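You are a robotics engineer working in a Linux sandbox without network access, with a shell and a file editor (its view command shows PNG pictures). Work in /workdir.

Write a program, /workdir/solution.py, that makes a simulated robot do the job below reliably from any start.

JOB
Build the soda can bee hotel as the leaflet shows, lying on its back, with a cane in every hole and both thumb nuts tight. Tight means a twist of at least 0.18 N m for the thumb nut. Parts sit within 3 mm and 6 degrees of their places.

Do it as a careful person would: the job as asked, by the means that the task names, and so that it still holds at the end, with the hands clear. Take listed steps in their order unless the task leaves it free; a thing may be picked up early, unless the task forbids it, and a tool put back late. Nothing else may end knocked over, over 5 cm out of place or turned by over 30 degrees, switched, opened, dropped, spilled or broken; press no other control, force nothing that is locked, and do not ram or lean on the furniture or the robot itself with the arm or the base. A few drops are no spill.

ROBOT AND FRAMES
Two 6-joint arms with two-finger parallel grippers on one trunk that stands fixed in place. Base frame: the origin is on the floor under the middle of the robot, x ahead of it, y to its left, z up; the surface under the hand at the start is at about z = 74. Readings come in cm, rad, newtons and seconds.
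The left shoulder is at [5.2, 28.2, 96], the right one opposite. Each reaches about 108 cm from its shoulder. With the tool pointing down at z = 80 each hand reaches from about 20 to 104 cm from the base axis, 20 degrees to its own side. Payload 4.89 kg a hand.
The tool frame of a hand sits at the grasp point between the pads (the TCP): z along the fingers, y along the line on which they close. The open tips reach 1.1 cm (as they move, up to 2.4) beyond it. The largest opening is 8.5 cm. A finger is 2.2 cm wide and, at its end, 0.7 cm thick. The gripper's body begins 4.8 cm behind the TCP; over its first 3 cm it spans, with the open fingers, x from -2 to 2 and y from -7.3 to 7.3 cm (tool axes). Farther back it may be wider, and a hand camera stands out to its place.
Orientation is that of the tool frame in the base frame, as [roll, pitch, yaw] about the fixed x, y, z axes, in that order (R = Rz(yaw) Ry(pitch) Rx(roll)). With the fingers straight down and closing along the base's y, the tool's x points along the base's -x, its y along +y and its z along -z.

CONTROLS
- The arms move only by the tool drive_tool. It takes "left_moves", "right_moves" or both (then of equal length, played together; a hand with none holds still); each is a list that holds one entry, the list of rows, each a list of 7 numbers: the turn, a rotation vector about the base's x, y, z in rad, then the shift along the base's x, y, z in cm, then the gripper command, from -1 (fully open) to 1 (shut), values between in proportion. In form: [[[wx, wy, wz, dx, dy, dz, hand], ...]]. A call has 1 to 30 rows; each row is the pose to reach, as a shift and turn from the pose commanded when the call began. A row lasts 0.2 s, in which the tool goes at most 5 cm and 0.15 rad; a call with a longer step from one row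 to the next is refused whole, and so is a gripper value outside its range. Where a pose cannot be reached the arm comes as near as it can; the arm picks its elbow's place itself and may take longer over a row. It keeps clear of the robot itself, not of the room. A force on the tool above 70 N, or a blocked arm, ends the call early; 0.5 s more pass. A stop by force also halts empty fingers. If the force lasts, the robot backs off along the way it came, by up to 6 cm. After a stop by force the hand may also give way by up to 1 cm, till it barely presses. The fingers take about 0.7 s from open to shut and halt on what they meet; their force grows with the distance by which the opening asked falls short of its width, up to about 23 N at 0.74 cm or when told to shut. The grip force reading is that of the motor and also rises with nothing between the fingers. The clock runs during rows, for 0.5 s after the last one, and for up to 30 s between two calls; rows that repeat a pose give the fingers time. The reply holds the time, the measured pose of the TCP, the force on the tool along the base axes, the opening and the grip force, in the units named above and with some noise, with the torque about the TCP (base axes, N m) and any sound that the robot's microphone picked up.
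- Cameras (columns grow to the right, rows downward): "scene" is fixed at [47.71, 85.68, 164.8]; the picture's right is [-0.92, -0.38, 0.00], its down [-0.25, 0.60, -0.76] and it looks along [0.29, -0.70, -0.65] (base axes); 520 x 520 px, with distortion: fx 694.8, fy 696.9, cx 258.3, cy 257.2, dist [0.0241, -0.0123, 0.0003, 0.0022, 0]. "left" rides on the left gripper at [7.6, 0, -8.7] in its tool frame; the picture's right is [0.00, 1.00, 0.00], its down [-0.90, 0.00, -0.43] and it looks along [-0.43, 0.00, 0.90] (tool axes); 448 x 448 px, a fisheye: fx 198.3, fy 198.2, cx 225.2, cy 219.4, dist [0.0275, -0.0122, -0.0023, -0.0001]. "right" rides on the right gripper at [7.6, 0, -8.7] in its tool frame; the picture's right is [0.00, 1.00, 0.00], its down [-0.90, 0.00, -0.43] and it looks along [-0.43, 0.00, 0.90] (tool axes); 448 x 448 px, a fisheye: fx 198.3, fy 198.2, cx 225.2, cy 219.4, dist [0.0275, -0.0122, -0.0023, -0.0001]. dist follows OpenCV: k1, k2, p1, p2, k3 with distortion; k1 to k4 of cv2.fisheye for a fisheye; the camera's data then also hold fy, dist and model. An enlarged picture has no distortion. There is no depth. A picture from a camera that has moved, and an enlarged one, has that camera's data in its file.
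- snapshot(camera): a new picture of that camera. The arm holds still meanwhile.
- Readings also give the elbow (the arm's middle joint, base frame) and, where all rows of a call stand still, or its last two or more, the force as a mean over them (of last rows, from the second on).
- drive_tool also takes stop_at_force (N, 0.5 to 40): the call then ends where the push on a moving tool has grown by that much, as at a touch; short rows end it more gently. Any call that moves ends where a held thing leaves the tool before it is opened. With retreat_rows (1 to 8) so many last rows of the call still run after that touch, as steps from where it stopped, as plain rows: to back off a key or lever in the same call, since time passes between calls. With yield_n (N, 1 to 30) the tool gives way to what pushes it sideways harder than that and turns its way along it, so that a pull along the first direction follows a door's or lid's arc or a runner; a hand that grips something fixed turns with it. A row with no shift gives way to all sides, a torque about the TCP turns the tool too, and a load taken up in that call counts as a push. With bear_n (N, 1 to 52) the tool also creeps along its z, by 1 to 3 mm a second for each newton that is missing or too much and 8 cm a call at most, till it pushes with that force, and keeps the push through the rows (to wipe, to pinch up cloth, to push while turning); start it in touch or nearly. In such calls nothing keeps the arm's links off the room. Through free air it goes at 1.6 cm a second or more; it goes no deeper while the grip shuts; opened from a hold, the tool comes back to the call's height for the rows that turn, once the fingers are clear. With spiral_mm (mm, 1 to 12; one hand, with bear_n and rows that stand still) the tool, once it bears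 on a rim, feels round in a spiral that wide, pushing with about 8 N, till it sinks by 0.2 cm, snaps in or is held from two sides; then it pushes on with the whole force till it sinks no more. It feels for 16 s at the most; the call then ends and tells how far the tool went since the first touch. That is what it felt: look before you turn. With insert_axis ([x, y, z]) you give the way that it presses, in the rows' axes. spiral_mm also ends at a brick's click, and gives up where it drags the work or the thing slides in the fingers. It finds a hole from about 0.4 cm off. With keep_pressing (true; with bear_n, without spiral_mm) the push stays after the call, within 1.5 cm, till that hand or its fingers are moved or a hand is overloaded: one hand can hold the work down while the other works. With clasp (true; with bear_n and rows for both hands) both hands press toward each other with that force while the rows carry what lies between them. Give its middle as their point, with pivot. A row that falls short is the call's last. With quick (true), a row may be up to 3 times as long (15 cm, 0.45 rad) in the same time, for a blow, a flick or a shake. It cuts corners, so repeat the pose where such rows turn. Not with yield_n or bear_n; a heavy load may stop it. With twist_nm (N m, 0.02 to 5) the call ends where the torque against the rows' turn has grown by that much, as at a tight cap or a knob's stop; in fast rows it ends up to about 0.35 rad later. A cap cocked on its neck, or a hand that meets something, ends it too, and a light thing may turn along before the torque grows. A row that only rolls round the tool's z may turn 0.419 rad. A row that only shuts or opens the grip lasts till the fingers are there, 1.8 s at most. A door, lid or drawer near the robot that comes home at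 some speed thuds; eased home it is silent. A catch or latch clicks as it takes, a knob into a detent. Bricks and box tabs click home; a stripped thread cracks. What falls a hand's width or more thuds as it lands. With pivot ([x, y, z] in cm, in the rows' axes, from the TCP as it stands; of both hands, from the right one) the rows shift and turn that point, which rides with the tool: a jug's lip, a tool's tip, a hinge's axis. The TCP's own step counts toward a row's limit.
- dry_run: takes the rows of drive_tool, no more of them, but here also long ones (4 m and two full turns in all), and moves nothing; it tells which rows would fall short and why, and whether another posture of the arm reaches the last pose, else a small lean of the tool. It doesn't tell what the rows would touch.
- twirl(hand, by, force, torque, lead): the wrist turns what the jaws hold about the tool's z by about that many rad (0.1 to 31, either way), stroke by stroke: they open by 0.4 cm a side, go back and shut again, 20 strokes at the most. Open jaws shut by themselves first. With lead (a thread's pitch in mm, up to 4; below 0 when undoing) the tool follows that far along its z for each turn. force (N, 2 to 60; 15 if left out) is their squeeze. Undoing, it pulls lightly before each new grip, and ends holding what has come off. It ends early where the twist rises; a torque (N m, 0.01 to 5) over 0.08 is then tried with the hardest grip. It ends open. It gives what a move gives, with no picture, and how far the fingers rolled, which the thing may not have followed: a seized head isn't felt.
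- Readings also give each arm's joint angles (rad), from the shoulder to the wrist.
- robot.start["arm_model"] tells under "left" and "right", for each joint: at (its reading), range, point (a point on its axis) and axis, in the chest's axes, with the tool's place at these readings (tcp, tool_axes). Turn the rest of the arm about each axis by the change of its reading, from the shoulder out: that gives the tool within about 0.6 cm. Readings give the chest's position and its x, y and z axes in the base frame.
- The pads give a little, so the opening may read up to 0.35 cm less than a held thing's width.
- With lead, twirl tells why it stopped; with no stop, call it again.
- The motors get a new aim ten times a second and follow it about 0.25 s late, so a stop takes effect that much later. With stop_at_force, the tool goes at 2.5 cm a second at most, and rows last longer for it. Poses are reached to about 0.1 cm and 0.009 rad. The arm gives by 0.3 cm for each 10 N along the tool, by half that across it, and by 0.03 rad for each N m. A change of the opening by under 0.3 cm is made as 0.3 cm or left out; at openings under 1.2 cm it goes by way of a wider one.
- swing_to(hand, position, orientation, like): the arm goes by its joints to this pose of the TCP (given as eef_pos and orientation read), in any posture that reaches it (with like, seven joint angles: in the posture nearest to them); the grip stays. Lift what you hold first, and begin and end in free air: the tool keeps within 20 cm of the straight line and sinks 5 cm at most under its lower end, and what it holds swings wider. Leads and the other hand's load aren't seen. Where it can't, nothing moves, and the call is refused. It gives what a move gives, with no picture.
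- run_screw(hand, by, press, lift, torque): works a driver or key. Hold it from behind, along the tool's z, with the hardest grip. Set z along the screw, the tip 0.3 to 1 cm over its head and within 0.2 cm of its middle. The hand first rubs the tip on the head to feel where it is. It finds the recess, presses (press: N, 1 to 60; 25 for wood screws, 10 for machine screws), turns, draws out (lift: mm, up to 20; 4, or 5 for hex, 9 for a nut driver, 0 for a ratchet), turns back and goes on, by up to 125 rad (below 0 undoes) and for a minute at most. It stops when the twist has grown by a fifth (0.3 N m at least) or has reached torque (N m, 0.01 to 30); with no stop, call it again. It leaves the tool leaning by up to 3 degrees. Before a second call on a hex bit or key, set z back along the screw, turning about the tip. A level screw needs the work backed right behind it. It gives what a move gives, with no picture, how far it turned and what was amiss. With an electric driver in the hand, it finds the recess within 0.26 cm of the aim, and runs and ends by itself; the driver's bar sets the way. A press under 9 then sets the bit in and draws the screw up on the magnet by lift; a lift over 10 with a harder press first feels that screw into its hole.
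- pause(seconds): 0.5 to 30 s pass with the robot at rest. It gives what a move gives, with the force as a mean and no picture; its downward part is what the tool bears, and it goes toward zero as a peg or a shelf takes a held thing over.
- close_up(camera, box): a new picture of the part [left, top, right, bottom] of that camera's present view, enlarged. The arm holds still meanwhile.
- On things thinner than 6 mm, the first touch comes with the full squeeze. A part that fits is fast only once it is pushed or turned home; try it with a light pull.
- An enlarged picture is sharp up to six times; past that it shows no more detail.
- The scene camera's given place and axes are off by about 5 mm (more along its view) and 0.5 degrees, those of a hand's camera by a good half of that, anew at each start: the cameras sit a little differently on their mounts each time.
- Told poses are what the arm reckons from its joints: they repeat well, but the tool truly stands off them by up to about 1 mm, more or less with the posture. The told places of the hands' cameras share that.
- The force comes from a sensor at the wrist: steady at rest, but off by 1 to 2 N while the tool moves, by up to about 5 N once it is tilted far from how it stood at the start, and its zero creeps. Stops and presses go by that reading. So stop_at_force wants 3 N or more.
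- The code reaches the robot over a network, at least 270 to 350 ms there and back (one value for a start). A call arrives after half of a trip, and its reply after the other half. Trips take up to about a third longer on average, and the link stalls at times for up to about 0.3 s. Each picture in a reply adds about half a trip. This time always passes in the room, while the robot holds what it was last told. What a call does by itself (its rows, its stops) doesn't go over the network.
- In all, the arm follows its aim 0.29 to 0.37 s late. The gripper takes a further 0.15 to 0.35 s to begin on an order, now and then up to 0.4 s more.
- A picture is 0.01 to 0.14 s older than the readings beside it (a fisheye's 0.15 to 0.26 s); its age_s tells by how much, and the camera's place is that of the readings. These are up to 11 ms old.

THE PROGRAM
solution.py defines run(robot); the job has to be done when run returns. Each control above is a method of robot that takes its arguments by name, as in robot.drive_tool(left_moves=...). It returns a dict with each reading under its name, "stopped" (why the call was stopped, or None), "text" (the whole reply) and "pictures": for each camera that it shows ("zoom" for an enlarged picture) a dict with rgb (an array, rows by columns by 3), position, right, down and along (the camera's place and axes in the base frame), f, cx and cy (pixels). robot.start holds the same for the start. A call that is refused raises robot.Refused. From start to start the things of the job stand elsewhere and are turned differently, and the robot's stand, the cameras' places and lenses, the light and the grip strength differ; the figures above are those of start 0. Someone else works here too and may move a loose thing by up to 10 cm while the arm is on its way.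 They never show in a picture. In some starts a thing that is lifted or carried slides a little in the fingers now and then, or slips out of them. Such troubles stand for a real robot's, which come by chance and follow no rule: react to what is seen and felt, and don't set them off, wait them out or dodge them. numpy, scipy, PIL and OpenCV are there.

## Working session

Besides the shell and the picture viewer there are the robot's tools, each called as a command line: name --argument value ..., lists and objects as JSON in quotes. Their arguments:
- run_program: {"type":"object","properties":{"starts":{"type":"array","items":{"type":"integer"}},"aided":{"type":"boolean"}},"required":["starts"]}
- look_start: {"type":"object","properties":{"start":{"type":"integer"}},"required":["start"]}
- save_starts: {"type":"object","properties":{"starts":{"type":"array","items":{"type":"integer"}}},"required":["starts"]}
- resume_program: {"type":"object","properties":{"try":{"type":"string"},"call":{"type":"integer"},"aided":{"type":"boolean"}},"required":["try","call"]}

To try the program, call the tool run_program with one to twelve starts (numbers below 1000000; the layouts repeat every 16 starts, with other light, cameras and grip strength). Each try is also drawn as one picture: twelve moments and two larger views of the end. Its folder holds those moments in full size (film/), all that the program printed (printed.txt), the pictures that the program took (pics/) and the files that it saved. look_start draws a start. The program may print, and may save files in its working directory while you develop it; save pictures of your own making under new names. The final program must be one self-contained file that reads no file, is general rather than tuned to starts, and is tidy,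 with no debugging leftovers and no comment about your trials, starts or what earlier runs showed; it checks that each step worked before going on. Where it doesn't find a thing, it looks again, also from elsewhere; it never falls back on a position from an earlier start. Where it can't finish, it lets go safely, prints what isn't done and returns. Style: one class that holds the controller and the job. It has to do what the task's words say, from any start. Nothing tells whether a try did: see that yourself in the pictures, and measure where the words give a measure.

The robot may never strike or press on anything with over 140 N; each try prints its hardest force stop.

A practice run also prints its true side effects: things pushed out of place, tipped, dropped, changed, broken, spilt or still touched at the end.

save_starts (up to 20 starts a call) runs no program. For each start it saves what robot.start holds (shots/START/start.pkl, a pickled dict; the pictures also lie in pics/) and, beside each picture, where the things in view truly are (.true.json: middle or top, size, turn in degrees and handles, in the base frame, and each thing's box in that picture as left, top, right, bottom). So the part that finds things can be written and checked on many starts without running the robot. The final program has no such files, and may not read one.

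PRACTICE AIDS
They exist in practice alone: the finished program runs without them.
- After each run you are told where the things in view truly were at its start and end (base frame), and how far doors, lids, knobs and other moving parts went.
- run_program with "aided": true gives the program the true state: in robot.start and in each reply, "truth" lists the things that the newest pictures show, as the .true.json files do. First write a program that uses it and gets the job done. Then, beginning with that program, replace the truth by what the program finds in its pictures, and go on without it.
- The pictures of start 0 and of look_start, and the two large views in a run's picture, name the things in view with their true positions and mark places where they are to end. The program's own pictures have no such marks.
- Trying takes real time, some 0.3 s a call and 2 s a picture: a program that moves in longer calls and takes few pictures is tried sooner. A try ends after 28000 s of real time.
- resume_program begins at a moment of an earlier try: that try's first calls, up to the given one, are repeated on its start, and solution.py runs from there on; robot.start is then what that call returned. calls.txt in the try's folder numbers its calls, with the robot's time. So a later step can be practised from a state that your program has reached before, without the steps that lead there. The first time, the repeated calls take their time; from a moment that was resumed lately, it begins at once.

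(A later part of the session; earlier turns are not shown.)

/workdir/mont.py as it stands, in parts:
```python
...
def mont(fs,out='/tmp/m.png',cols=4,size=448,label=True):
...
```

run_program --starts '[39,40,43,44,45,46,47,48,49,50,51,52]'

```text
start 39: the program ran to its end; ended at 1069 s after 506 calls; force stops 0; side effects: none; picture: runs/026_start39/film.png
truly, at the start (base frame, cm): back board middle [84.1, 1.3, 80.2], turned -93.0 degrees; lined can sleeve middle [67.0, 10.2, 78.2], turned -103.0 degrees; drilled face plate middle [73.4, -16.7, 74.6], turned -85.0 degrees; roof board middle [83.2, -20.4, 79.9], turned -70.0 degrees; roof board middle [87.9, -18.6, 79.9], turned -70.0 degrees; bamboo cane middle [75.0, 26.6, 79.7], turned -69.0 degrees; bamboo cane middle [76.2, 23.3, 79.7], turned -69.0 degrees; bamboo cane middle [77.5, 20.0, 79.7], turned -69.0 degrees; bamboo cane middle [78.7, 16.8, 79.7], turned -69.0 degrees; bamboo cane middle [79.3, 26.4, 79.7], turned -69.0 degrees; bamboo cane middle [80.6, 23.1, 79.7], turned -69.0 degrees; bamboo cane middle [81.9, 19.8, 79.7], turned -69.0 degrees; thumb nut middle [64.9, -26.5, 74.7], turned -98.0 degrees; thumb nut middle [67.2, 0.0, 74.7], turned -158.0 degrees; address label middle [69.5, -41.5, 81.5], turned -90.0 degrees; cane holder middle [78.7, 22.4, 75.5], turned -69.0 degrees
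truly, at the end (base frame, cm): back board middle [76.8, -4.0, 80.2], turned -102.0 degrees; lined can sleeve middle [72.9, -3.3, 79.7], turned -85.0 degrees; drilled face plate middle [72.9, -3.3, 84.6], turned -102.0 degrees; roof board middle [78.8, -9.1, 80.9], turned 33.0 degrees; roof board middle [80.7, -0.3, 80.9], turned -57.0 degrees; bamboo cane middle [72.9, -3.2, 81.1], turned -57.0 degrees; bamboo cane middle [72.6, -5.1, 81.1], turned -134.0 degrees; bamboo cane middle [74.1, -4.4, 81.1], turned 3.0 degrees; bamboo cane middle [74.5, -2.9, 81.1], turned 168.0 degrees; bamboo cane middle [73.3, -1.6, 81.1], turned -118.0 degrees; bamboo cane middle [71.6, -2.0, 81.1], turned -41.0 degrees; bamboo cane middle [71.3, -3.7, 81.1], turned -58.0 degrees; thumb nut middle [73.9, 1.5, 85.9], turned -91.0 degrees; thumb nut middle [71.9, -7.9, 85.9], turned 177.0 degrees; address label middle [69.5, -41.5, 81.5], turned -90.0 degrees; label feeder middle [72.1, -41.5, 77.7], turned -90.0 degrees
the face plate has slipped out
thumb nut tightened to 0.32 N m
thumb nut tightened to 0.31 N m
the bee hotel is built

start 40: the program ran to its end; ended at 1030 s after 481 calls; force stops 0; side effects: none; picture: runs/026_start40/film.png
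truly, at the start (base frame, cm): back board middle [85.4, -2.8, 80.2], turned -89.0 degrees; lined can sleeve middle [71.2, -7.1, 78.2], turned -94.0 degrees; drilled face plate middle [71.5, -20.9, 74.6], turned 38.0 degrees; roof board middle [84.5, -25.6, 79.9], turned -107.0 degrees; roof board middle [89.3, -27.0, 79.9], turned -107.0 degrees; bamboo cane middle [85.2, 20.6, 79.7], turned -88.0 degrees; bamboo cane middle [85.3, 17.1, 79.7], turned -88.0 degrees; bamboo cane middle [85.4, 13.6, 79.7], turned -88.0 degrees; bamboo cane middle [85.6, 10.1, 79.7], turned -88.0 degrees; bamboo cane middle [89.2, 19.0, 79.7], turned -88.0 degrees; bamboo cane middle [89.4, 15.5, 79.7], turned -88.0 degrees; bamboo cane middle [89.5, 12.0, 79.7], turned -88.0 degrees; thumb nut middle [61.7, -15.2, 74.7], turned -90.0 degrees; thumb nut middle [79.6, -36.6, 74.7], turned 163.0 degrees; address label middle [69.5, -46.5, 81.5], turned -90.0 degrees; label feeder middle [72.1, -46.5, 77.7], turned -90.0 degrees
truly, at the end (base frame, cm): back board middle [79.8, -6.9, 80.2], turned -90.0 degrees; lined can sleeve middle [75.8, -6.9, 79.7], turned -124.0 degrees; drilled face plate middle [75.8, -7.0, 84.6], turned 90.0 degrees; roof board middle [82.8, -11.4, 80.9], turned -135.0 degrees; roof board middle [82.9, -2.5, 80.9], turned 135.0 degrees; bamboo cane middle [75.8, -6.9, 81.1], turned -48.0 degrees; bamboo cane middle [75.8, -8.8, 81.1], turned -122.0 degrees; bamboo cane middle [77.3, -7.8, 81.1], turned -74.0 degrees; bamboo cane middle [77.2, -6.3, 81.1], turned 180.0 degrees; bamboo cane middle [75.8, -5.3, 81.1], turned -107.0 degrees; bamboo cane middle [74.3, -6.1, 81.1], turned -32.0 degrees; bamboo cane middle [74.4, -7.8, 81.1], turned -45.0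 degrees; thumb nut middle [75.8, -11.7, 85.9], turned -107.0 degrees; thumb nut middle [75.8, -2.1, 85.9], turned 115.0 degrees; address label middle [69.5, -46.5, 81.5], turned -90.0 degrees; label feeder middle [72.1, -46.5, 77.7], turned -90.0 degrees
thumb nut tightened to 0.31 N m
the thumb nut has slipped out
thumb nut tightened to 0.31 N m
the bee hotel is built

start 43: the program ran to its end; ended at 906 s after 442 calls; force stops 0; side effects: none; picture: runs/026_start43/film.png
truly, at the start (base frame, cm): back board middle [84.6, 8.8, 80.2], turned -87.0 degrees; lined can sleeve middle [67.4, 10.6, 78.2], turned 41.0 degrees; drilled face plate middle [73.8, -14.7, 74.6], turned 23.0 degrees; roof board middle [86.2, -13.4, 79.9], turned -82.0 degrees; roof board middle [91.2, -12.7, 79.9], turned -82.0 degrees; bamboo cane middle [83.4, 33.7, 79.7], turned -86.0 degrees; bamboo cane middle [83.6, 30.2, 79.7], turned -86.0 degrees; bamboo cane middle [83.9, 26.7, 79.7], turned -86.0 degrees; bamboo cane middle [84.2, 23.2, 79.7], turned -86.0 degrees; bamboo cane middle [87.5, 32.2, 79.7], turned -86.0 degrees; bamboo cane middle [87.8, 28.8, 79.7], turned -86.0 degrees; bamboo cane middle [88.0, 25.3, 79.7], turned -86.0 degrees; thumb nut middle [68.0, -26.3, 74.7], turned -98.0 degrees; thumb nut middle [66.0, -1.2, 74.7], turned -94.0 degrees; address label middle [69.5, -36.5, 81.5], turned -90.0 degrees; label feeder middle [72.1, -36.5, 77.7], turned -90.0 degrees
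truly, at the end (base frame, cm): back board middle [77.9, -1.5, 80.2], turned -81.0 degrees; lined can sleeve middle [73.9, -2.1, 79.7], turned 20.0 degrees; drilled face plate middle [74.0, -2.1, 84.6], turned 99.0 degrees; roof board middle [81.7, -5.4, 80.9], turned -126.0 degrees; roof board middle [80.2, 3.4, 80.9], turned 145.0 degrees; bamboo cane middle [74.1, -2.1, 81.1], turned -37.0 degrees; bamboo cane middle [74.4, -3.7, 81.1], turned -112.0 degrees; bamboo cane middle [75.6, -2.7, 81.1], turned -171.0 degrees; bamboo cane middle [75.4, -1.0, 81.1], turned -172.0 degrees; bamboo cane middle [73.8, -0.4, 81.1], turned -109.0 degrees; bamboo cane middle [72.4, -1.4, 81.1], turned -37.0 degrees; bamboo cane middle [72.7, -3.1, 81.1], turned -50.0 degrees; thumb nut middle [73.2, 2.6, 85.9], turned -8.0 degrees; thumb nut middle [74.8, -6.9, 85.9], turned -129.0 degrees; address label middle [69.5, -36.5, 81.5], turned -90.0 degrees; label feeder middle [72.1, -36.5, 77.7], turned -90.0 degrees
thumb nut tightened to 0.31 N m
thumb nut tightened to 0.31 N m
the bee hotel is built

start 44: the program ran to its end; ended at 970 s after 468 calls; force stops 0; side effects: none; picture: runs/026_start44/film.png
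truly, at the start (base frame, cm): back board middle [84.1, 4.6, 80.2], turned -89.0 degrees; lined can sleeve middle [67.3, 18.9, 78.2], turned 95.0 degrees; drilled face plate middle [70.6, -26.9, 74.6], turned 9.0 degrees; roof board middle [78.8, -12.4, 79.9], turned -127.0 degrees; roof board middle [82.8, -15.4, 79.9], turned -127.0 degrees; bamboo cane middle [78.2, 27.9, 79.7], turned -77.0 degrees; bamboo cane middle [79.0, 24.5, 79.7], turned -77.0 degrees; bamboo cane middle [79.8, 21.1, 79.7], turned -77.0 degrees; bamboo cane middle [80.6, 17.7, 79.7], turned -77.0 degrees; bamboo cane middle [82.5, 27.1, 79.7], turned -77.0 degrees; bamboo cane middle [83.3, 23.7, 79.7], turned -77.0 degrees; bamboo cane middle [84.1, 20.3, 79.7], turned -77.0 degrees; thumb nut middle [63.2, -8.5, 74.7], turned -62.0 degrees; thumb nut middle [68.3, 2.0, 74.7], turned -73.0 degrees; address label middle [69.5, -41.5, 81.5], turned -90.0 degrees; label feeder middle [72.1, -41.5, 77.7], turned -90.0 degrees
truly, at the end (base frame, cm): back board middle [74.6, 0.8, 80.2], turned -82.0 degrees; lined can sleeve middle [70.7, 0.3, 79.7], turned 133.0 degrees; drilled face plate middle [70.7, 0.4, 84.6], turned -82.0 degrees; roof board middle [78.2, -3.2, 80.9], turned -127.0 degrees; roof board middle [77.0, 5.7, 80.9], turned 143.0 degrees; bamboo cane middle [70.7, 0.3, 81.1], turned -41.0 degrees; bamboo cane middle [70.9, -1.4, 81.1], turned -136.0 degrees; bamboo cane middle [72.2, -0.2, 81.1], turned -22.0 degrees; bamboo cane middle [72.0, 1.4, 81.1], turned -172.0 degrees; bamboo cane middle [70.5, 2.1, 81.1], turned -113.0 degrees; bamboo cane middle [69.1, 1.0, 81.1], turned -39.0 degrees; bamboo cane middle [69.3, -0.7, 81.1], turned -37.0 degrees; thumb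 nut middle [70.0, 5.1, 85.9], turned -38.0 degrees; thumb nut middle [71.2, -4.4, 85.9], turned -91.0 degrees; address label middle [69.5, -41.5, 81.5], turned -90.0 degrees; label feeder middle [72.1, -41.5, 77.7], turned -90.0 degrees
the face plate has slipped out
thumb nut tightened to 0.32 N m
thumb nut tightened to 0.31 N m
the bee hotel is built

start 45: the program ran to its end; ended at 909 s after 452 calls; force stops 0; side effects: none; picture: runs/026_start45/film.png
truly, at the start (base frame, cm): back board middle [79.9, -3.9, 80.2], turned -13.0 degrees; lined can sleeve middle [71.0, 23.1, 78.2], turned 68.0 degrees; drilled face plate middle [76.1, -24.8, 74.6], turned -84.0 degrees; roof board middle [83.7, -26.8, 79.9], turned -92.0 degrees; roof board middle [88.7, -26.9, 79.9], turned -92.0 degrees; bamboo cane middle [81.2, 24.1, 79.7], turned -96.0 degrees; bamboo cane middle [80.9, 20.6, 79.7], turned -96.0 degrees; bamboo cane middle [80.5, 17.1, 79.7], turned -96.0 degrees; bamboo cane middle [80.2, 13.6, 79.7], turned -96.0 degrees; bamboo cane middle [85.0, 22.0, 79.7], turned -96.0 degrees; bamboo cane middle [84.7, 18.5, 79.7], turned -96.0 degrees; bamboo cane middle [84.3, 15.0, 79.7], turned -96.0 degrees; thumb nut middle [66.0, -27.6, 74.7], turned 158.0 degrees; thumb nut middle [63.1, -1.6, 74.7], turned 72.0 degrees; address label middle [69.5, -46.5, 81.5], turned -90.0 degrees; cane holder middle [82.7, 18.7, 75.5], turned -96.0 degrees
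truly, at the end (base frame, cm): back board middle [77.3, -5.4, 80.2], turned -13.0 degrees; lined can sleeve middle [76.4, -9.3, 79.7], turned 39.0 degrees; drilled face plate middle [76.4, -9.3, 84.6], turned -13.0 degrees; roof board middle [82.4, -3.4, 80.9], turned 122.0 degrees; roof board middle [73.7, -1.5, 80.9], turned -148.0 degrees; bamboo cane middle [76.4, -9.3, 81.1], turned -59.0 degrees; bamboo cane middle [78.1, -9.7, 81.1], turned -44.0 degrees; bamboo cane middle [77.5, -8.0, 81.1], turned -118.0 degrees; bamboo cane middle [75.9, -7.7, 81.1], turned -116.0 degrees; bamboo cane middle [74.7, -8.9, 81.1], turned -44.0 degrees; bamboo cane middle [75.2, -10.6, 81.1], turned 2.0 degrees; bamboo cane middle [76.8, -10.9, 81.1], turned -15.0 degrees; thumb nut middle [71.8, -8.2, 85.9], turned 166.0 degrees; thumb nut middle [81.1, -10.4, 85.9], turned 47.0 degrees; address label middle [69.5, -46.5, 81.5], turned -90.0 degrees; label feeder middle [72.1, -46.5, 77.7], turned -90.0 degrees
thumb nut tightened to 0.30 N m
thumb nut tightened to 0.33 N m
the bee hotel is built

start 46: the program ran to its end; ended at 916 s after 443 calls; force stops 0; side effects: none; picture: runs/026_start46/film.png
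truly, at the start (base frame, cm): back board middle [81.0, 1.9, 80.2], turned -93.0 degrees; lined can sleeve middle [65.3, 2.8, 78.2], turned 114.0 degrees; drilled face plate middle [73.3, -19.6, 74.6], turned -83.0 degrees; roof board middle [82.4, -17.1, 79.9], turned -88.0 degrees; roof board middle [87.4, -17.0, 79.9], turned -88.0 degrees; bamboo cane middle [75.1, 28.2, 79.7], turned -114.0 degrees; bamboo cane middle [73.6, 25.0, 79.7], turned -114.0 degrees; bamboo cane middle [72.2, 21.8, 79.7], turned -114.0 degrees; bamboo cane middle [70.8, 18.6, 79.7], turned -114.0 degrees; bamboo cane middle [78.0, 24.9, 79.7], turned -114.0 degrees; bamboo cane middle [76.6, 21.7, 79.7], turned -114.0 degrees; bamboo cane middle [75.2, 18.5, 79.7], turned -114.0 degrees; thumb nut middle [65.2, -12.2, 74.7], turned -169.0 degrees; thumb nut middle [67.1, -5.1, 74.7], turned 53.0 degrees; address label middle [69.5, -41.5, 81.5], turned -90.0 degrees; label feeder middle [72.1, -41.5, 77.7], turned -90.0 degrees
truly, at the end (base frame, cm): back board middle [75.3, -0.9, 80.2], turned -96.0 degrees; lined can sleeve middle [71.4, -0.5, 79.7], turned 138.0 degrees; drilled face plate middle [71.4, -0.5, 84.6], turned -96.0 degrees; roof board middle [77.9, -5.6, 80.9], turned -141.0 degrees; roof board middle [78.8, 3.2, 80.9], turned 129.0 degrees; bamboo cane middle [71.4, -0.4, 81.1], turned -171.0 degrees; bamboo cane middle [71.2, -2.2, 81.1], turned -83.0 degrees; bamboo cane middle [72.8, -1.5, 81.1], turned 176.0 degrees; bamboo cane middle [73.0, 0.2, 81.1], turned 143.0 degrees; bamboo cane middle [71.6, 1.2, 81.1], turned 99.0 degrees; bamboo cane middle [70.0, 0.6, 81.1], turned 174.0 degrees; bamboo cane middle [69.8, -1.2, 81.1], turned -127.0 degrees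; thumb nut middle [71.8, 4.3, 85.9], turned -170.0 degrees; thumb nut middle [70.8, -5.3, 85.9], turned 43.0 degrees; address label middle [69.5, -41.5, 81.5], turned -90.0 degrees; label feeder middle [72.1, -41.5, 77.7], turned -90.0 degrees
thumb nut tightened to 0.33 N m
thumb nut tightened to 0.38 N m
the bee hotel is built

start 47: the program ran to its end; ended at 896 s after 441 calls; force stops 0; side effects: none; picture: runs/026_start47/film.png
truly, at the start (base frame, cm): back board middle [81.5, 1.2, 80.2], turned 77.0 degrees; lined can sleeve middle [76.2, 22.5, 78.2], turned -169.0 degrees; drilled face plate middle [65.6, -18.2, 74.6], turned 88.0 degrees; roof board middle [84.8, -19.5, 79.9], turned -73.0 degrees; roof board middle [89.6, -18.0, 79.9], turned -73.0 degrees; bamboo cane middle [85.5, 27.4, 79.7], turned -90.0 degrees; bamboo cane middle [85.5, 23.9, 79.7], turned -90.0 degrees; bamboo cane middle [85.5, 20.4, 79.7], turned -90.0 degrees; bamboo cane middle [85.5, 16.9, 79.7], turned -90.0 degrees; bamboo cane middle [89.5, 25.6, 79.7], turned -90.0 degrees; bamboo cane middle [89.5, 22.1, 79.7], turned -90.0 degrees; bamboo cane middle [89.5, 18.6, 79.7], turned -90.0 degrees; thumb nut middle [71.9, -30.0, 74.7], turned 38.0 degrees; thumb nut middle [67.4, -5.7, 74.7], turned -11.0 degrees; address label middle [69.5, -41.5, 81.5], turned -90.0 degrees; label feeder middle [72.1, -41.5, 77.7], turned -90.0 degrees
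truly, at the end (base frame, cm): back board middle [75.4, -2.1, 80.2], turned 83.0 degrees; lined can sleeve middle [79.4, -2.5, 79.7], turned 124.0 degrees; drilled face plate middle [79.5, -2.6, 84.6], turned 83.0 degrees; roof board middle [73.0, 2.7, 80.9], turned 38.0 degrees; roof board middle [71.9, -6.1, 80.9], turned -52.0 degrees; bamboo cane middle [79.5, -2.6, 81.1], turned -56.0 degrees; bamboo cane middle [79.7, -0.9, 81.1], turned -129.0 degrees; bamboo cane middle [78.1, -1.5, 81.1], turned -37.0 degrees; bamboo cane middle [77.8, -3.3, 81.1], turned -52.0 degrees; bamboo cane middle [79.2, -4.3, 81.1], turned -112.0 degrees; bamboo cane middle [80.9, -3.7, 81.1], turned -83.0 degrees; bamboo cane middle [81.1, -2.0, 81.1], turned -158.0 degrees; thumb nut middle [80.0, 2.2, 85.9], turned -40.0 degrees; thumb nut middle [78.8, -7.3, 85.9], turned 4.0 degrees; address label middle [69.5, -41.5, 81.5], turned -90.0 degrees; label feeder middle [72.1, -41.5, 77.7], turned -90.0 degrees
thumb nut tightened to 0.34 N m
thumb nut tightened to 0.34 N m
the bee hotel is built

start 48: the program ran to its end; ended at 954 s after 453 calls; force stops 0; side effects: none; picture: runs/026_start48/film.png
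truly, at the start (base frame, cm): back board middle [80.1, 1.0, 80.2], turned 110.0 degrees; lined can sleeve middle [64.8, 26.3, 78.2], turned 141.0 degrees; drilled face plate middle [70.4, -22.8, 74.6], turned -89.0 degrees; roof board middle [87.3, -22.7, 79.9], turned -69.0 degrees; roof board middle [92.0, -20.9, 79.9], turned -69.0 degrees; bamboo cane middle [78.8, 28.4, 79.7], turned -105.0 degrees; bamboo cane middle [77.9, 25.0, 79.7], turned -105.0 degrees; bamboo cane middle [77.0, 21.6, 79.7], turned -105.0 degrees; bamboo cane middle [76.0, 18.3, 79.7], turned -105.0 degrees; bamboo cane middle [82.2, 25.6, 79.7], turned -105.0 degrees; bamboo cane middle [81.3, 22.2, 79.7], turned -105.0 degrees; bamboo cane middle [80.4, 18.9, 79.7], turned -105.0 degrees; thumb nut middle [79.7, -30.9, 74.7], turned -84.0 degrees; thumb nut middle [62.7, -1.6, 74.7], turned 56.0 degrees; cane holder middle [79.4, 22.8, 75.5], turned -105.0 degrees; address label middle [69.5, -41.5, 81.5], turned -90.0 degrees
truly, at the end (base frame, cm): back board middle [77.3, -1.0, 80.2], turned 108.0 degrees; lined can sleeve middle [81.2, 0.3, 79.7], turned 105.0 degrees; drilled face plate middle [81.1, 0.3, 84.6], turned -72.0 degrees; roof board middle [73.0, 2.3, 80.9], turned 63.0 degrees; roof board middle [75.8, -6.2, 80.9], turned -27.0 degrees; bamboo cane middle [81.1, 0.3, 81.1], turned 168.0 degrees; bamboo cane middle [80.5, 1.9, 81.1], turned 139.0 degrees; bamboo cane middle [79.4, 0.6, 81.1], turned -163.0 degrees; bamboo cane middle [80.0, -1.1, 81.1], turned -87.0 degrees; bamboo cane middle [81.7, -1.5, 81.1], turned 122.0 degrees; bamboo cane middle [82.8, -0.1, 81.1], turned 122.0 degrees; thumb nut middle [82.6, -4.3, 85.9], turned -105.0 degrees;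 thumb nut middle [79.6, 4.8, 85.9], turned 62.0 degrees; address label middle [69.5, -41.5, 81.5], turned -90.0 degrees; label feeder middle [72.1, -41.5, 77.7], turned -90.0 degrees; red tape gun middle [80.9, -54.1, 76.9], turned 2.0 degrees
thumb nut tightened to 0.30 N m
thumb nut tightened to 0.31 N m
the bee hotel is built

start 49: the program ran to its end; ended at 997 s after 490 calls; force stops 0; side effects: none; picture: runs/026_start49/film.png
truly, at the start (base frame, cm): back board middle [89.7, -2.8, 80.2], turned -94.0 degrees; lined can sleeve middle [71.5, -0.7, 78.2], turned -75.0 degrees; drilled face plate middle [73.4, -14.2, 74.6], turned 79.0 degrees; roof board middle [87.7, -26.4, 79.9], turned -77.0 degrees; roof board middle [92.5, -25.2, 79.9], turned -77.0 degrees; bamboo cane middle [77.8, 21.2, 79.7], turned -72.0 degrees; bamboo cane middle [78.9, 17.9, 79.7], turned -72.0 degrees; bamboo cane middle [80.0, 14.5, 79.7], turned -72.0 degrees; bamboo cane middle [81.1, 11.2, 79.7], turned -72.0 degrees; bamboo cane middle [82.2, 20.8, 79.7], turned -72.0 degrees; bamboo cane middle [83.3, 17.5, 79.7], turned -72.0 degrees; bamboo cane middle [84.4, 14.1, 79.7], turned -72.0 degrees; thumb nut middle [68.8, -26.7, 74.7], turned 85.0 degrees; thumb nut middle [77.1, -27.3, 74.7], turned -156.0 degrees; cane holder middle [81.4, 16.8, 75.5], turned -72.0 degrees; address label middle [74.5, -46.5, 81.5], turned -90.0 degrees
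truly, at the end (base frame, cm): back board middle [80.1, -7.0, 80.2], turned -93.0 degrees; lined can sleeve middle [76.1, -6.8, 79.7], turned -32.0 degrees; drilled face plate middle [76.1, -6.8, 84.6], turned 87.0 degrees; roof board middle [82.9, -11.6, 80.9], turned 43.0 degrees; roof board middle [83.4, -2.7, 80.9], turned -48.0 degrees; bamboo cane middle [76.2, -6.8, 81.1], turned -75.0 degrees; bamboo cane middle [76.0, -8.5, 81.1], turned -123.0 degrees; bamboo cane middle [77.6, -7.7, 81.1], turned -76.0 degrees; bamboo cane middle [77.7, -6.1, 81.1], turned -154.0 degrees; bamboo cane middle [76.3, -5.2, 81.1], turned -123.0 degrees; bamboo cane middle [74.7, -5.8, 81.1], turned -47.0 degrees; bamboo cane middle [74.6, -7.6, 81.1], turned -78.0 degrees; thumb nut middle [75.9, -11.6, 85.9], turned 56.0 degrees; thumb nut middle [76.3, -2.0, 85.9], turned -160.0 degrees; address label middle [74.5, -46.5, 81.5], turned -90.0 degrees; label feeder middle [77.1, -46.5, 77.7], turned -90.0 degrees
thumb nut tightened to 0.41 N m
thumb nut tightened to 0.34 N m
the bee hotel is built

start 50: the program ran to its end; ended at 950 s after 446 calls; force stops 0; side effects: none; picture: runs/026_start50/film.png
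truly, at the start (base frame, cm): back board middle [83.0, 1.8, 80.2], turned 3.0 degrees; lined can sleeve middle [70.2, 22.7, 78.2], turned 162.0 degrees; drilled face plate middle [64.2, 6.5, 74.6], turned 100.0 degrees; roof board middle [83.5, -16.0, 79.9], turned -93.0 degrees; roof board middle [88.5, -16.3, 79.9], turned -93.0 degrees; bamboo cane middle [84.8, 26.2, 79.7], turned -90.0 degrees; bamboo cane middle [84.8, 22.7, 79.7], turned -90.0 degrees; bamboo cane middle [84.8, 19.2, 79.7], turned -90.0 degrees; bamboo cane middle [84.7, 15.7, 79.7], turned -90.0 degrees; bamboo cane middle [88.8, 24.5, 79.7], turned -90.0 degrees; bamboo cane middle [88.8, 21.0, 79.7], turned -90.0 degrees; bamboo cane middle [88.7, 17.5, 79.7], turned -90.0 degrees; thumb nut middle [66.5, -15.6, 74.7], turned 60.0 degrees; thumb nut middle [75.0, -16.8, 74.7], turned 69.0 degrees; address label middle [69.5, -41.5, 81.5], turned -90.0 degrees; label feeder middle [72.1, -41.5, 77.7], turned -90.0 degrees
truly, at the end (base frame, cm): back board middle [76.5, -1.2, 80.2], turned 12.0 degrees; lined can sleeve middle [77.3, -5.2, 79.7], turned 159.0 degrees; drilled face plate middle [77.3, -5.1, 84.6], turned -168.0 degrees; roof board middle [80.2, 2.7, 80.9], turned 147.0 degrees; roof board middle [71.5, 0.8, 80.9], turned -123.0 degrees; bamboo cane middle [77.3, -5.1, 81.1], turned -48.0 degrees; bamboo cane middle [79.0, -4.7, 81.1], turned -18.0 degrees; bamboo cane middle [77.9, -3.5, 81.1], turned -91.0 degrees; bamboo cane middle [76.2, -3.8, 81.1], turned -79.0 degrees; bamboo cane middle [75.7, -5.5, 81.1], turned -18.0 degrees; bamboo cane middle [76.8, -6.7, 81.1], turned 12.0 degrees; bamboo cane middle [78.5, -6.4, 81.1], turned -63.0 degrees; thumb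 nut middle [82.0, -4.2, 85.9], turned 49.0 degrees; thumb nut middle [72.6, -6.2, 85.9], turned 72.0 degrees; address label middle [69.5, -41.5, 81.5], turned -90.0 degrees; label feeder middle [72.1, -41.5, 77.7], turned -90.0 degrees
thumb nut tightened to 0.30 N m
thumb nut tightened to 0.34 N m
the bee hotel is built

start 51: the program ran to its end; ended at 1142 s after 539 calls; force stops 0; side effects: none; picture: runs/026_start51/film.png
truly, at the start (base frame, cm): back board middle [83.1, 1.7, 80.2], turned -79.0 degrees; lined can sleeve middle [68.3, 26.2, 78.2], turned 101.0 degrees; drilled face plate middle [77.5, -18.2, 74.6], turned -86.0 degrees; roof board middle [87.4, -22.3, 79.9], turned -105.0 degrees; roof board middle [92.3, -23.5, 79.9], turned -105.0 degrees; bamboo cane middle [78.9, 27.4, 79.7], turned -109.0 degrees; bamboo cane middle [77.7, 24.1, 79.7], turned -109.0 degrees; bamboo cane middle [76.6, 20.7, 79.7], turned -109.0 degrees; bamboo cane middle [75.5, 17.4, 79.7], turned -109.0 degrees; bamboo cane middle [82.1, 24.4, 79.7], turned -109.0 degrees; bamboo cane middle [80.9, 21.1, 79.7], turned -109.0 degrees; bamboo cane middle [79.8, 17.8, 79.7], turned -109.0 degrees; thumb nut middle [70.4, -13.5, 74.7], turned -23.0 degrees; thumb nut middle [79.9, -30.9, 74.7], turned -28.0 degrees; address label middle [74.5, -41.5, 81.5], turned -90.0 degrees; cane holder middle [79.1, 21.8, 75.5], turned -109.0 degrees
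truly, at the end (base frame, cm): back board middle [78.4, -4.3, 80.2], turned -73.0 degrees; lined can sleeve middle [74.6, -5.4, 79.7], turned 58.0 degrees; drilled face plate middle [74.6, -5.5, 84.6], turned -73.0 degrees; roof board middle [82.6, -7.6, 80.9], turned -117.0 degrees; roof board middle [80.0, 0.9, 80.9], turned 152.0 degrees; bamboo cane middle [74.7, -5.6, 81.1], turned -141.0 degrees; bamboo cane middle [75.2, -7.1, 81.1], turned -58.0 degrees; bamboo cane middle [76.3, -5.8, 81.1], turned -177.0 degrees; bamboo cane middle [75.8, -4.3, 81.1], turned 167.0 degrees; bamboo cane middle [74.1, -3.9, 81.1], turned 122.0 degrees; bamboo cane middle [73.0, -5.1, 81.1], turned -164.0 degrees; bamboo cane middle [73.5, -6.8, 81.1], turned -88.0 degrees; thumb nut middle [76.0, -10.0, 85.9], turned -11.0 degrees; thumb nut middle [73.2, -0.9, 85.9], turned 0.0 degrees; address label middle [74.5, -41.5, 81.5], turned -90.0 degrees; label feeder middle [77.1, -41.5, 77.7], turned -90.0 degrees
the thumb nut is not where it was
the thumb nut has slipped out
thumb nut tightened to 0.31 N m
the thumb nut has slipped out
thumb nut tightened to 0.31 N m
the bee hotel is built

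start 52: the program ran to its end; ended at 935 s after 448 calls; force stops 0; side effects: none; picture: runs/026_start52/film.png
truly, at the start (base frame, cm): back board middle [84.9, -5.1, 80.2], turned -89.0 degrees; lined can sleeve middle [70.7, 15.7, 78.2], turned -9.0 degrees; drilled face plate middle [73.0, -22.3, 74.6], turned 137.0 degrees; roof board middle [84.5, -25.7, 79.9], turned -95.0 degrees; roof board middle [89.5, -26.1, 79.9], turned -95.0 degrees; bamboo cane middle [79.3, 21.3, 79.7], turned -88.0 degrees; bamboo cane middle [79.5, 17.8, 79.7], turned -88.0 degrees; bamboo cane middle [79.6, 14.3, 79.7], turned -88.0 degrees; bamboo cane middle [79.8, 10.8, 79.7], turned -88.0 degrees; bamboo cane middle [83.4, 19.7, 79.7], turned -88.0 degrees; bamboo cane middle [83.5, 16.2, 79.7], turned -88.0 degrees; bamboo cane middle [83.7, 12.7, 79.7], turned -88.0 degrees; thumb nut middle [67.3, 0.9, 74.7], turned 101.0 degrees; thumb nut middle [62.8, -30.3, 74.7], turned -75.0 degrees; cane holder middle [81.5, 16.1, 75.5], turned -88.0 degrees; address label middle [69.5, -46.5, 81.5], turned -90.0 degrees
truly, at the end (base frame, cm): back board middle [80.0, -7.5, 80.2], turned -84.0 degrees; lined can sleeve middle [76.0, -7.9, 79.7], turned 28.0 degrees; drilled face plate middle [76.1, -8.0, 84.6], turned 96.0 degrees; roof board middle [83.6, -11.6, 80.9], turned -129.0 degrees; roof board middle [82.6, -2.8, 80.9], turned 141.0 degrees; bamboo cane middle [76.0, -8.0, 81.1], turned -40.0 degrees; bamboo cane middle [76.2, -9.7, 81.1], turned -69.0 degrees; bamboo cane middle [77.6, -8.8, 81.1], turned -68.0 degrees; bamboo cane middle [77.5, -6.9, 81.1], turned -173.0 degrees; bamboo cane middle [75.8, -6.3, 81.1], turned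 -117.0 degrees; bamboo cane middle [74.5, -7.4, 81.1], turned -59.0 degrees; bamboo cane middle [74.7, -9.0, 81.1], turned -83.0 degrees; thumb nut middle [76.6, -12.8, 85.9], turned 63.0 degrees; thumb nut middle [75.6, -3.2, 85.9], turned -53.0 degrees; address label middle [69.5, -46.5, 81.5], turned -90.0 degrees; label feeder middle [72.1, -46.5, 77.7], turned -90.0 degrees
thumb nut tightened to 0.32 N m
thumb nut tightened to 0.35 N m
the bee hotel is built
```

```bash
cd /workdir && cp solution.py bak/solution_026.py; ls runs/026_start39 runs/026_start39/film
```

```text
runs/026_start39:
calls.txt
film
film.png
pics
printed.txt
solution.py

runs/026_start39/film:
00_0s.png
01_48s.png
02_81s.png
03_133s.png
04_170s.png
05_251s.png
06_315s.png
07_450s.png
08_569s.png
09_782s.png
10_916s.png
11_1069s.png
```

View /workdir/runs/026_start39/film.png

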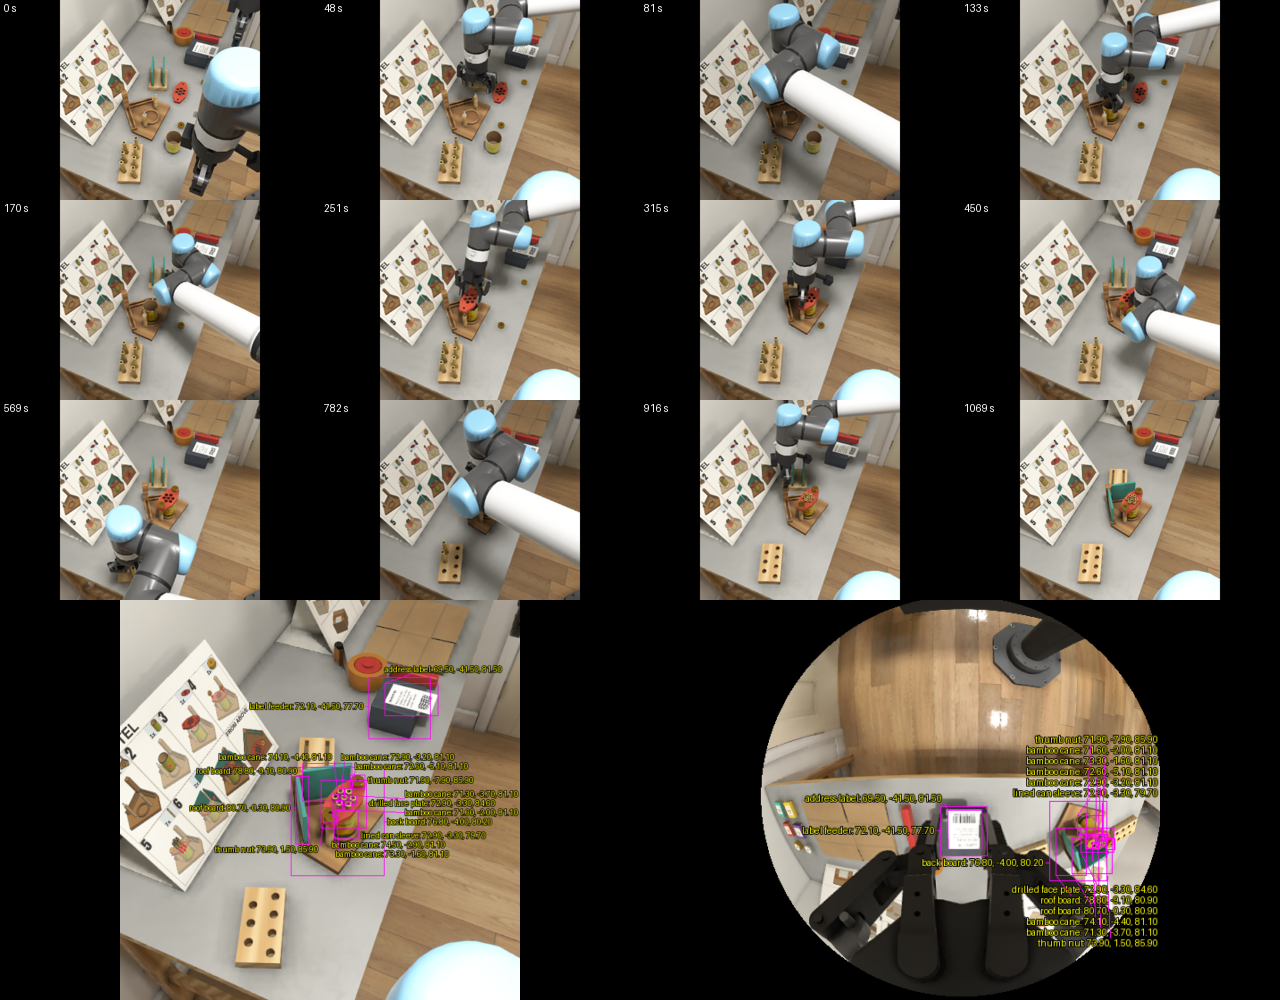

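```bash
cd /workdir && python3 - <<'EOF'
import glob,mont
fs=[sorted(glob.glob(r+'/pics/*_zoom.png'),key=lambda p:int(p.split('/')[-1].split('_')[0]))[-2] for r in sorted(glob.glob('runs/026_*'))]
mont.mont(fs,cols=4,size=400,label=False)
EOF
cat dev/slides.py | head -20; for r in 022 023 024; do python3 dev/slides.py $r 2>&1 | grep -i out | cut -c1-160; done; grep -B6 "slipped out" runs/023_start38/log.txt runs/023_start27/log.txt runs/023_start29/log.txt | grep -E "jaws|set_in|TROUBLE|held" | cut -c1-150
```

```text
exec(open('/workdir/dev/off.py').read())
NAME={'can sleeve':'lined can sleeve','face plate':'drilled face plate','thumb nut':'thumb nut','cane':'bamboo cane','roof board':'roof board'}
for run in sorted(sum([glob.glob(f'/workdir/runs/{a}*') for a in sys.argv[1:]],[])):
    f=open(run+'/states.pkl','rb'); out=[]; last=None; grasps=0; k=0
    while True:
        try: n,q,things,fix,rd=pickle.load(f)
        except EOFError: break
        part=next((t for t in things if t.parent==q.hand),None)
        if part is None: last=None; continue
        T=[o['centre'] for o in rd.get('truth') or [] if o['name']==NAME[part.kind]]
        if not T: continue
        c=carry(q.tool@part.local,(0,0,MODELS[part.kind].points[:,2].max()/2)); t=min(T,key=lambda t:norm(c-t))
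        if norm(c-t)>3 and q.gap>.3: continue
        now=carry(inv(q.tool),t)
        if last is None:
            grasps+=1; k=0; last=carry(part.gripped,(0,0,MODELS[part.kind].points[:,2].max()/2))
        k+=1
        if now[2]-last[2]>.17 and k<=4 and last[2]<50: out.append(f"c{n}:{part.kind.split()[-1]}#{grasps}.{k}"+('OUT' if q.gap<.3 else f"{now[2]-last[2]:+.2f}"))
        last=now if q.gap>.3 else now+99
    print(run.split('/')[-1],grasps,*out)
022_start27 10 c95:board#2.1+0.24 c165:board#3.1+0.29 c250:board#5.1+0.29 c411:board#10.2OUT
022_start28 17 c103:board#2.1+0.19 c135:board#3.1+0.20 c228:board#5.1+0.26 c261:board#6.1+0.27 c292:board#7.1+0.17 c336:board#8.1OUT c404:board#10.1+0.17 c435:b
022_start29 33 c81:board#2.1+0.18 c110:board#3.1+0.25 c172:board#5.1+0.20 c202:board#6.1+0.22 c257:board#7.2OUT c312:board#9.1+0.20 c375:board#11.1+0.18 c414:bo
023_start38 11 c427:cane#11.2OUT
024_start0 8 c101:cane#3.2OUT c163:cane#5.2OUT c254:cane#7.2OUT
024_start1 6 c157:cane#3.2OUT c215:cane#5.2OUT c401:cane#6.2OUT
024_start2 7 c135:cane#3.2OUT c203:cane#5.2OUT c304:cane#6.2OUT
024_start3 6 c48:sleeve#1.2+0.21 c108:cane#3.2OUT c285:cane#6.2OUT
024_start4 6 c128:cane#3.2OUT
024_start5 6 c108:cane#3.2OUT c164:cane#5.2OUT c388:cane#6.2OUT
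runs/023_start38/log.txt- 154.7 c73     jaws 4.8 r at[76.68 -18.12 76.21] F[-0.4 0.0 0.6] Mz0.00 gap6.00 q6 -1.30 f19.9
runs/023_start38/log.txt- 156.7 c74    move r at[76.65 -18.12 79.37] F[-0.2 -0.4 -0.3] Mz-0.01 gap4.84 q6 -1.30 off[-0.03 0.00 -0.04] 0.1deg stopped i
runs/023_start38/log.txt: 156.7 c74    !! TROUBLE fit_part the face plate has slipped out
runs/023_start38/log.txt- 263.5 c133    jaws 1.5 r at[74.00 -29.08 76.87] F[-0.8 -0.1 1.7] Mz0.02 gap2.60 q6 1.30 f19.5
runs/023_start38/log.txt- 265.8 c134   move r at[74.03 -29.09 80.13] F[-0.4 0.3 0.3] Mz0.00 gap1.48 q6 1.30 off[0.03 -0.01 0.06] 0.0deg stopped in row
runs/023_start38/log.txt: 265.8 c134   !! TROUBLE fit_part the thumb nut has slipped out
runs/023_start38/log.txt- 836.3 c424    jaws 0.1 l at[85.32 17.88 85.80] F[0.3 -1.2 1.5] Mz0.08 gap1.28 q6 0.01 f19.7
runs/023_start38/log.txt- 838.4 c426   fit cane held 0.91 d[0.02 0.06 0.01] r[-0.2 0.0 -0.1] err[0.12 -0.02 -0.12] tilt0 p 425
runs/023_start38/log.txt- 838.4 c426   fit cane held 0.73 d[0.17 0.05 0.24] r[-0.7 -4.9 -0.0] err[0.26 -0.03 0.11] tilt0 p 425
runs/023_start38/log.txt- 838.4 c426   set_in 
runs/023_start38/log.txt- 842.3 c427    move l at[78.18 2.11 99.25] F[-0.1 -1.5 1.1] Mz0.08 gap0.00 q6 0.69 off[4.28 9.34 -0.02] 15.3deg stopped in ro
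runs/023_start38/log.txt: 842.3 c429    !! TROUBLE set_in the cane has slipped out
runs/023_start27/log.txt- 154.1 c73     jaws 4.8 r at[73.32 -14.85 76.38] F[-0.4 -0.8 0.8] Mz0.05 gap6.00 q6 -0.21 f25.0
runs/023_start27/log.txt- 156.2 c75    fit face plate held 0.76 d[0.05 0.08 0.02] r[0.5 -0.2 0.3] err[0.16 0.14 -0.07] tilt0 p 74
runs/023_start27/log.txt- 156.2 c75    fit face plate held 0.81 d[0.06 0.08 0.02] r[0.5 -0.3 0.3] err[0.17 0.15 -0.08] tilt0 p 74
runs/023_start27/log.txt- 156.2 c75    set_in 
runs/023_start27/log.txt- 160.5 c76     move r at[77.61 -1.52 90.70] F[-0.4 -1.0 0.3] Mz0.01 gap4.80 q6 -0.80 off[-3.12 -9.56 0.03] 29.5deg stopped in
runs/023_start27/log.txt: 160.5 c78     !! TROUBLE set_in the face plate has slipped out
runs/023_start29/log.txt- 153.2 c71     jaws 4.8 r at[76.05 -24.32 76.32] F[0.1 0.2 1.1] Mz0.00 gap6.00 q6 1.63 f31.1
runs/023_start29/log.txt- 155.4 c73    fit face plate held 0.87 d[0.10 -0.12 -0.04] r[-0.3 -0.2 -0.1] err[0.10 -0.02 -0.10] tilt0 p 72
runs/023_start29/log.txt- 155.4 c73    fit face plate held 0.87 d[0.10 -0.14 -0.05] r[-0.3 -0.2 -0.1] err[0.10 -0.04 -0.11] tilt0 p 72
runs/023_start29/log.txt- 155.4 c73    set_in 
runs/023_start29/log.txt- 157.8 c74     move r at[76.07 -24.31 89.61] F[0.1 0.4 0.1] Mz-0.03 gap4.83 q6 1.62 off[-2.33 -16.65 -1.02] 71.2deg stopped i
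runs/023_start29/log.txt: 157.8 c76     !! TROUBLE set_in the face plate has slipped out
```

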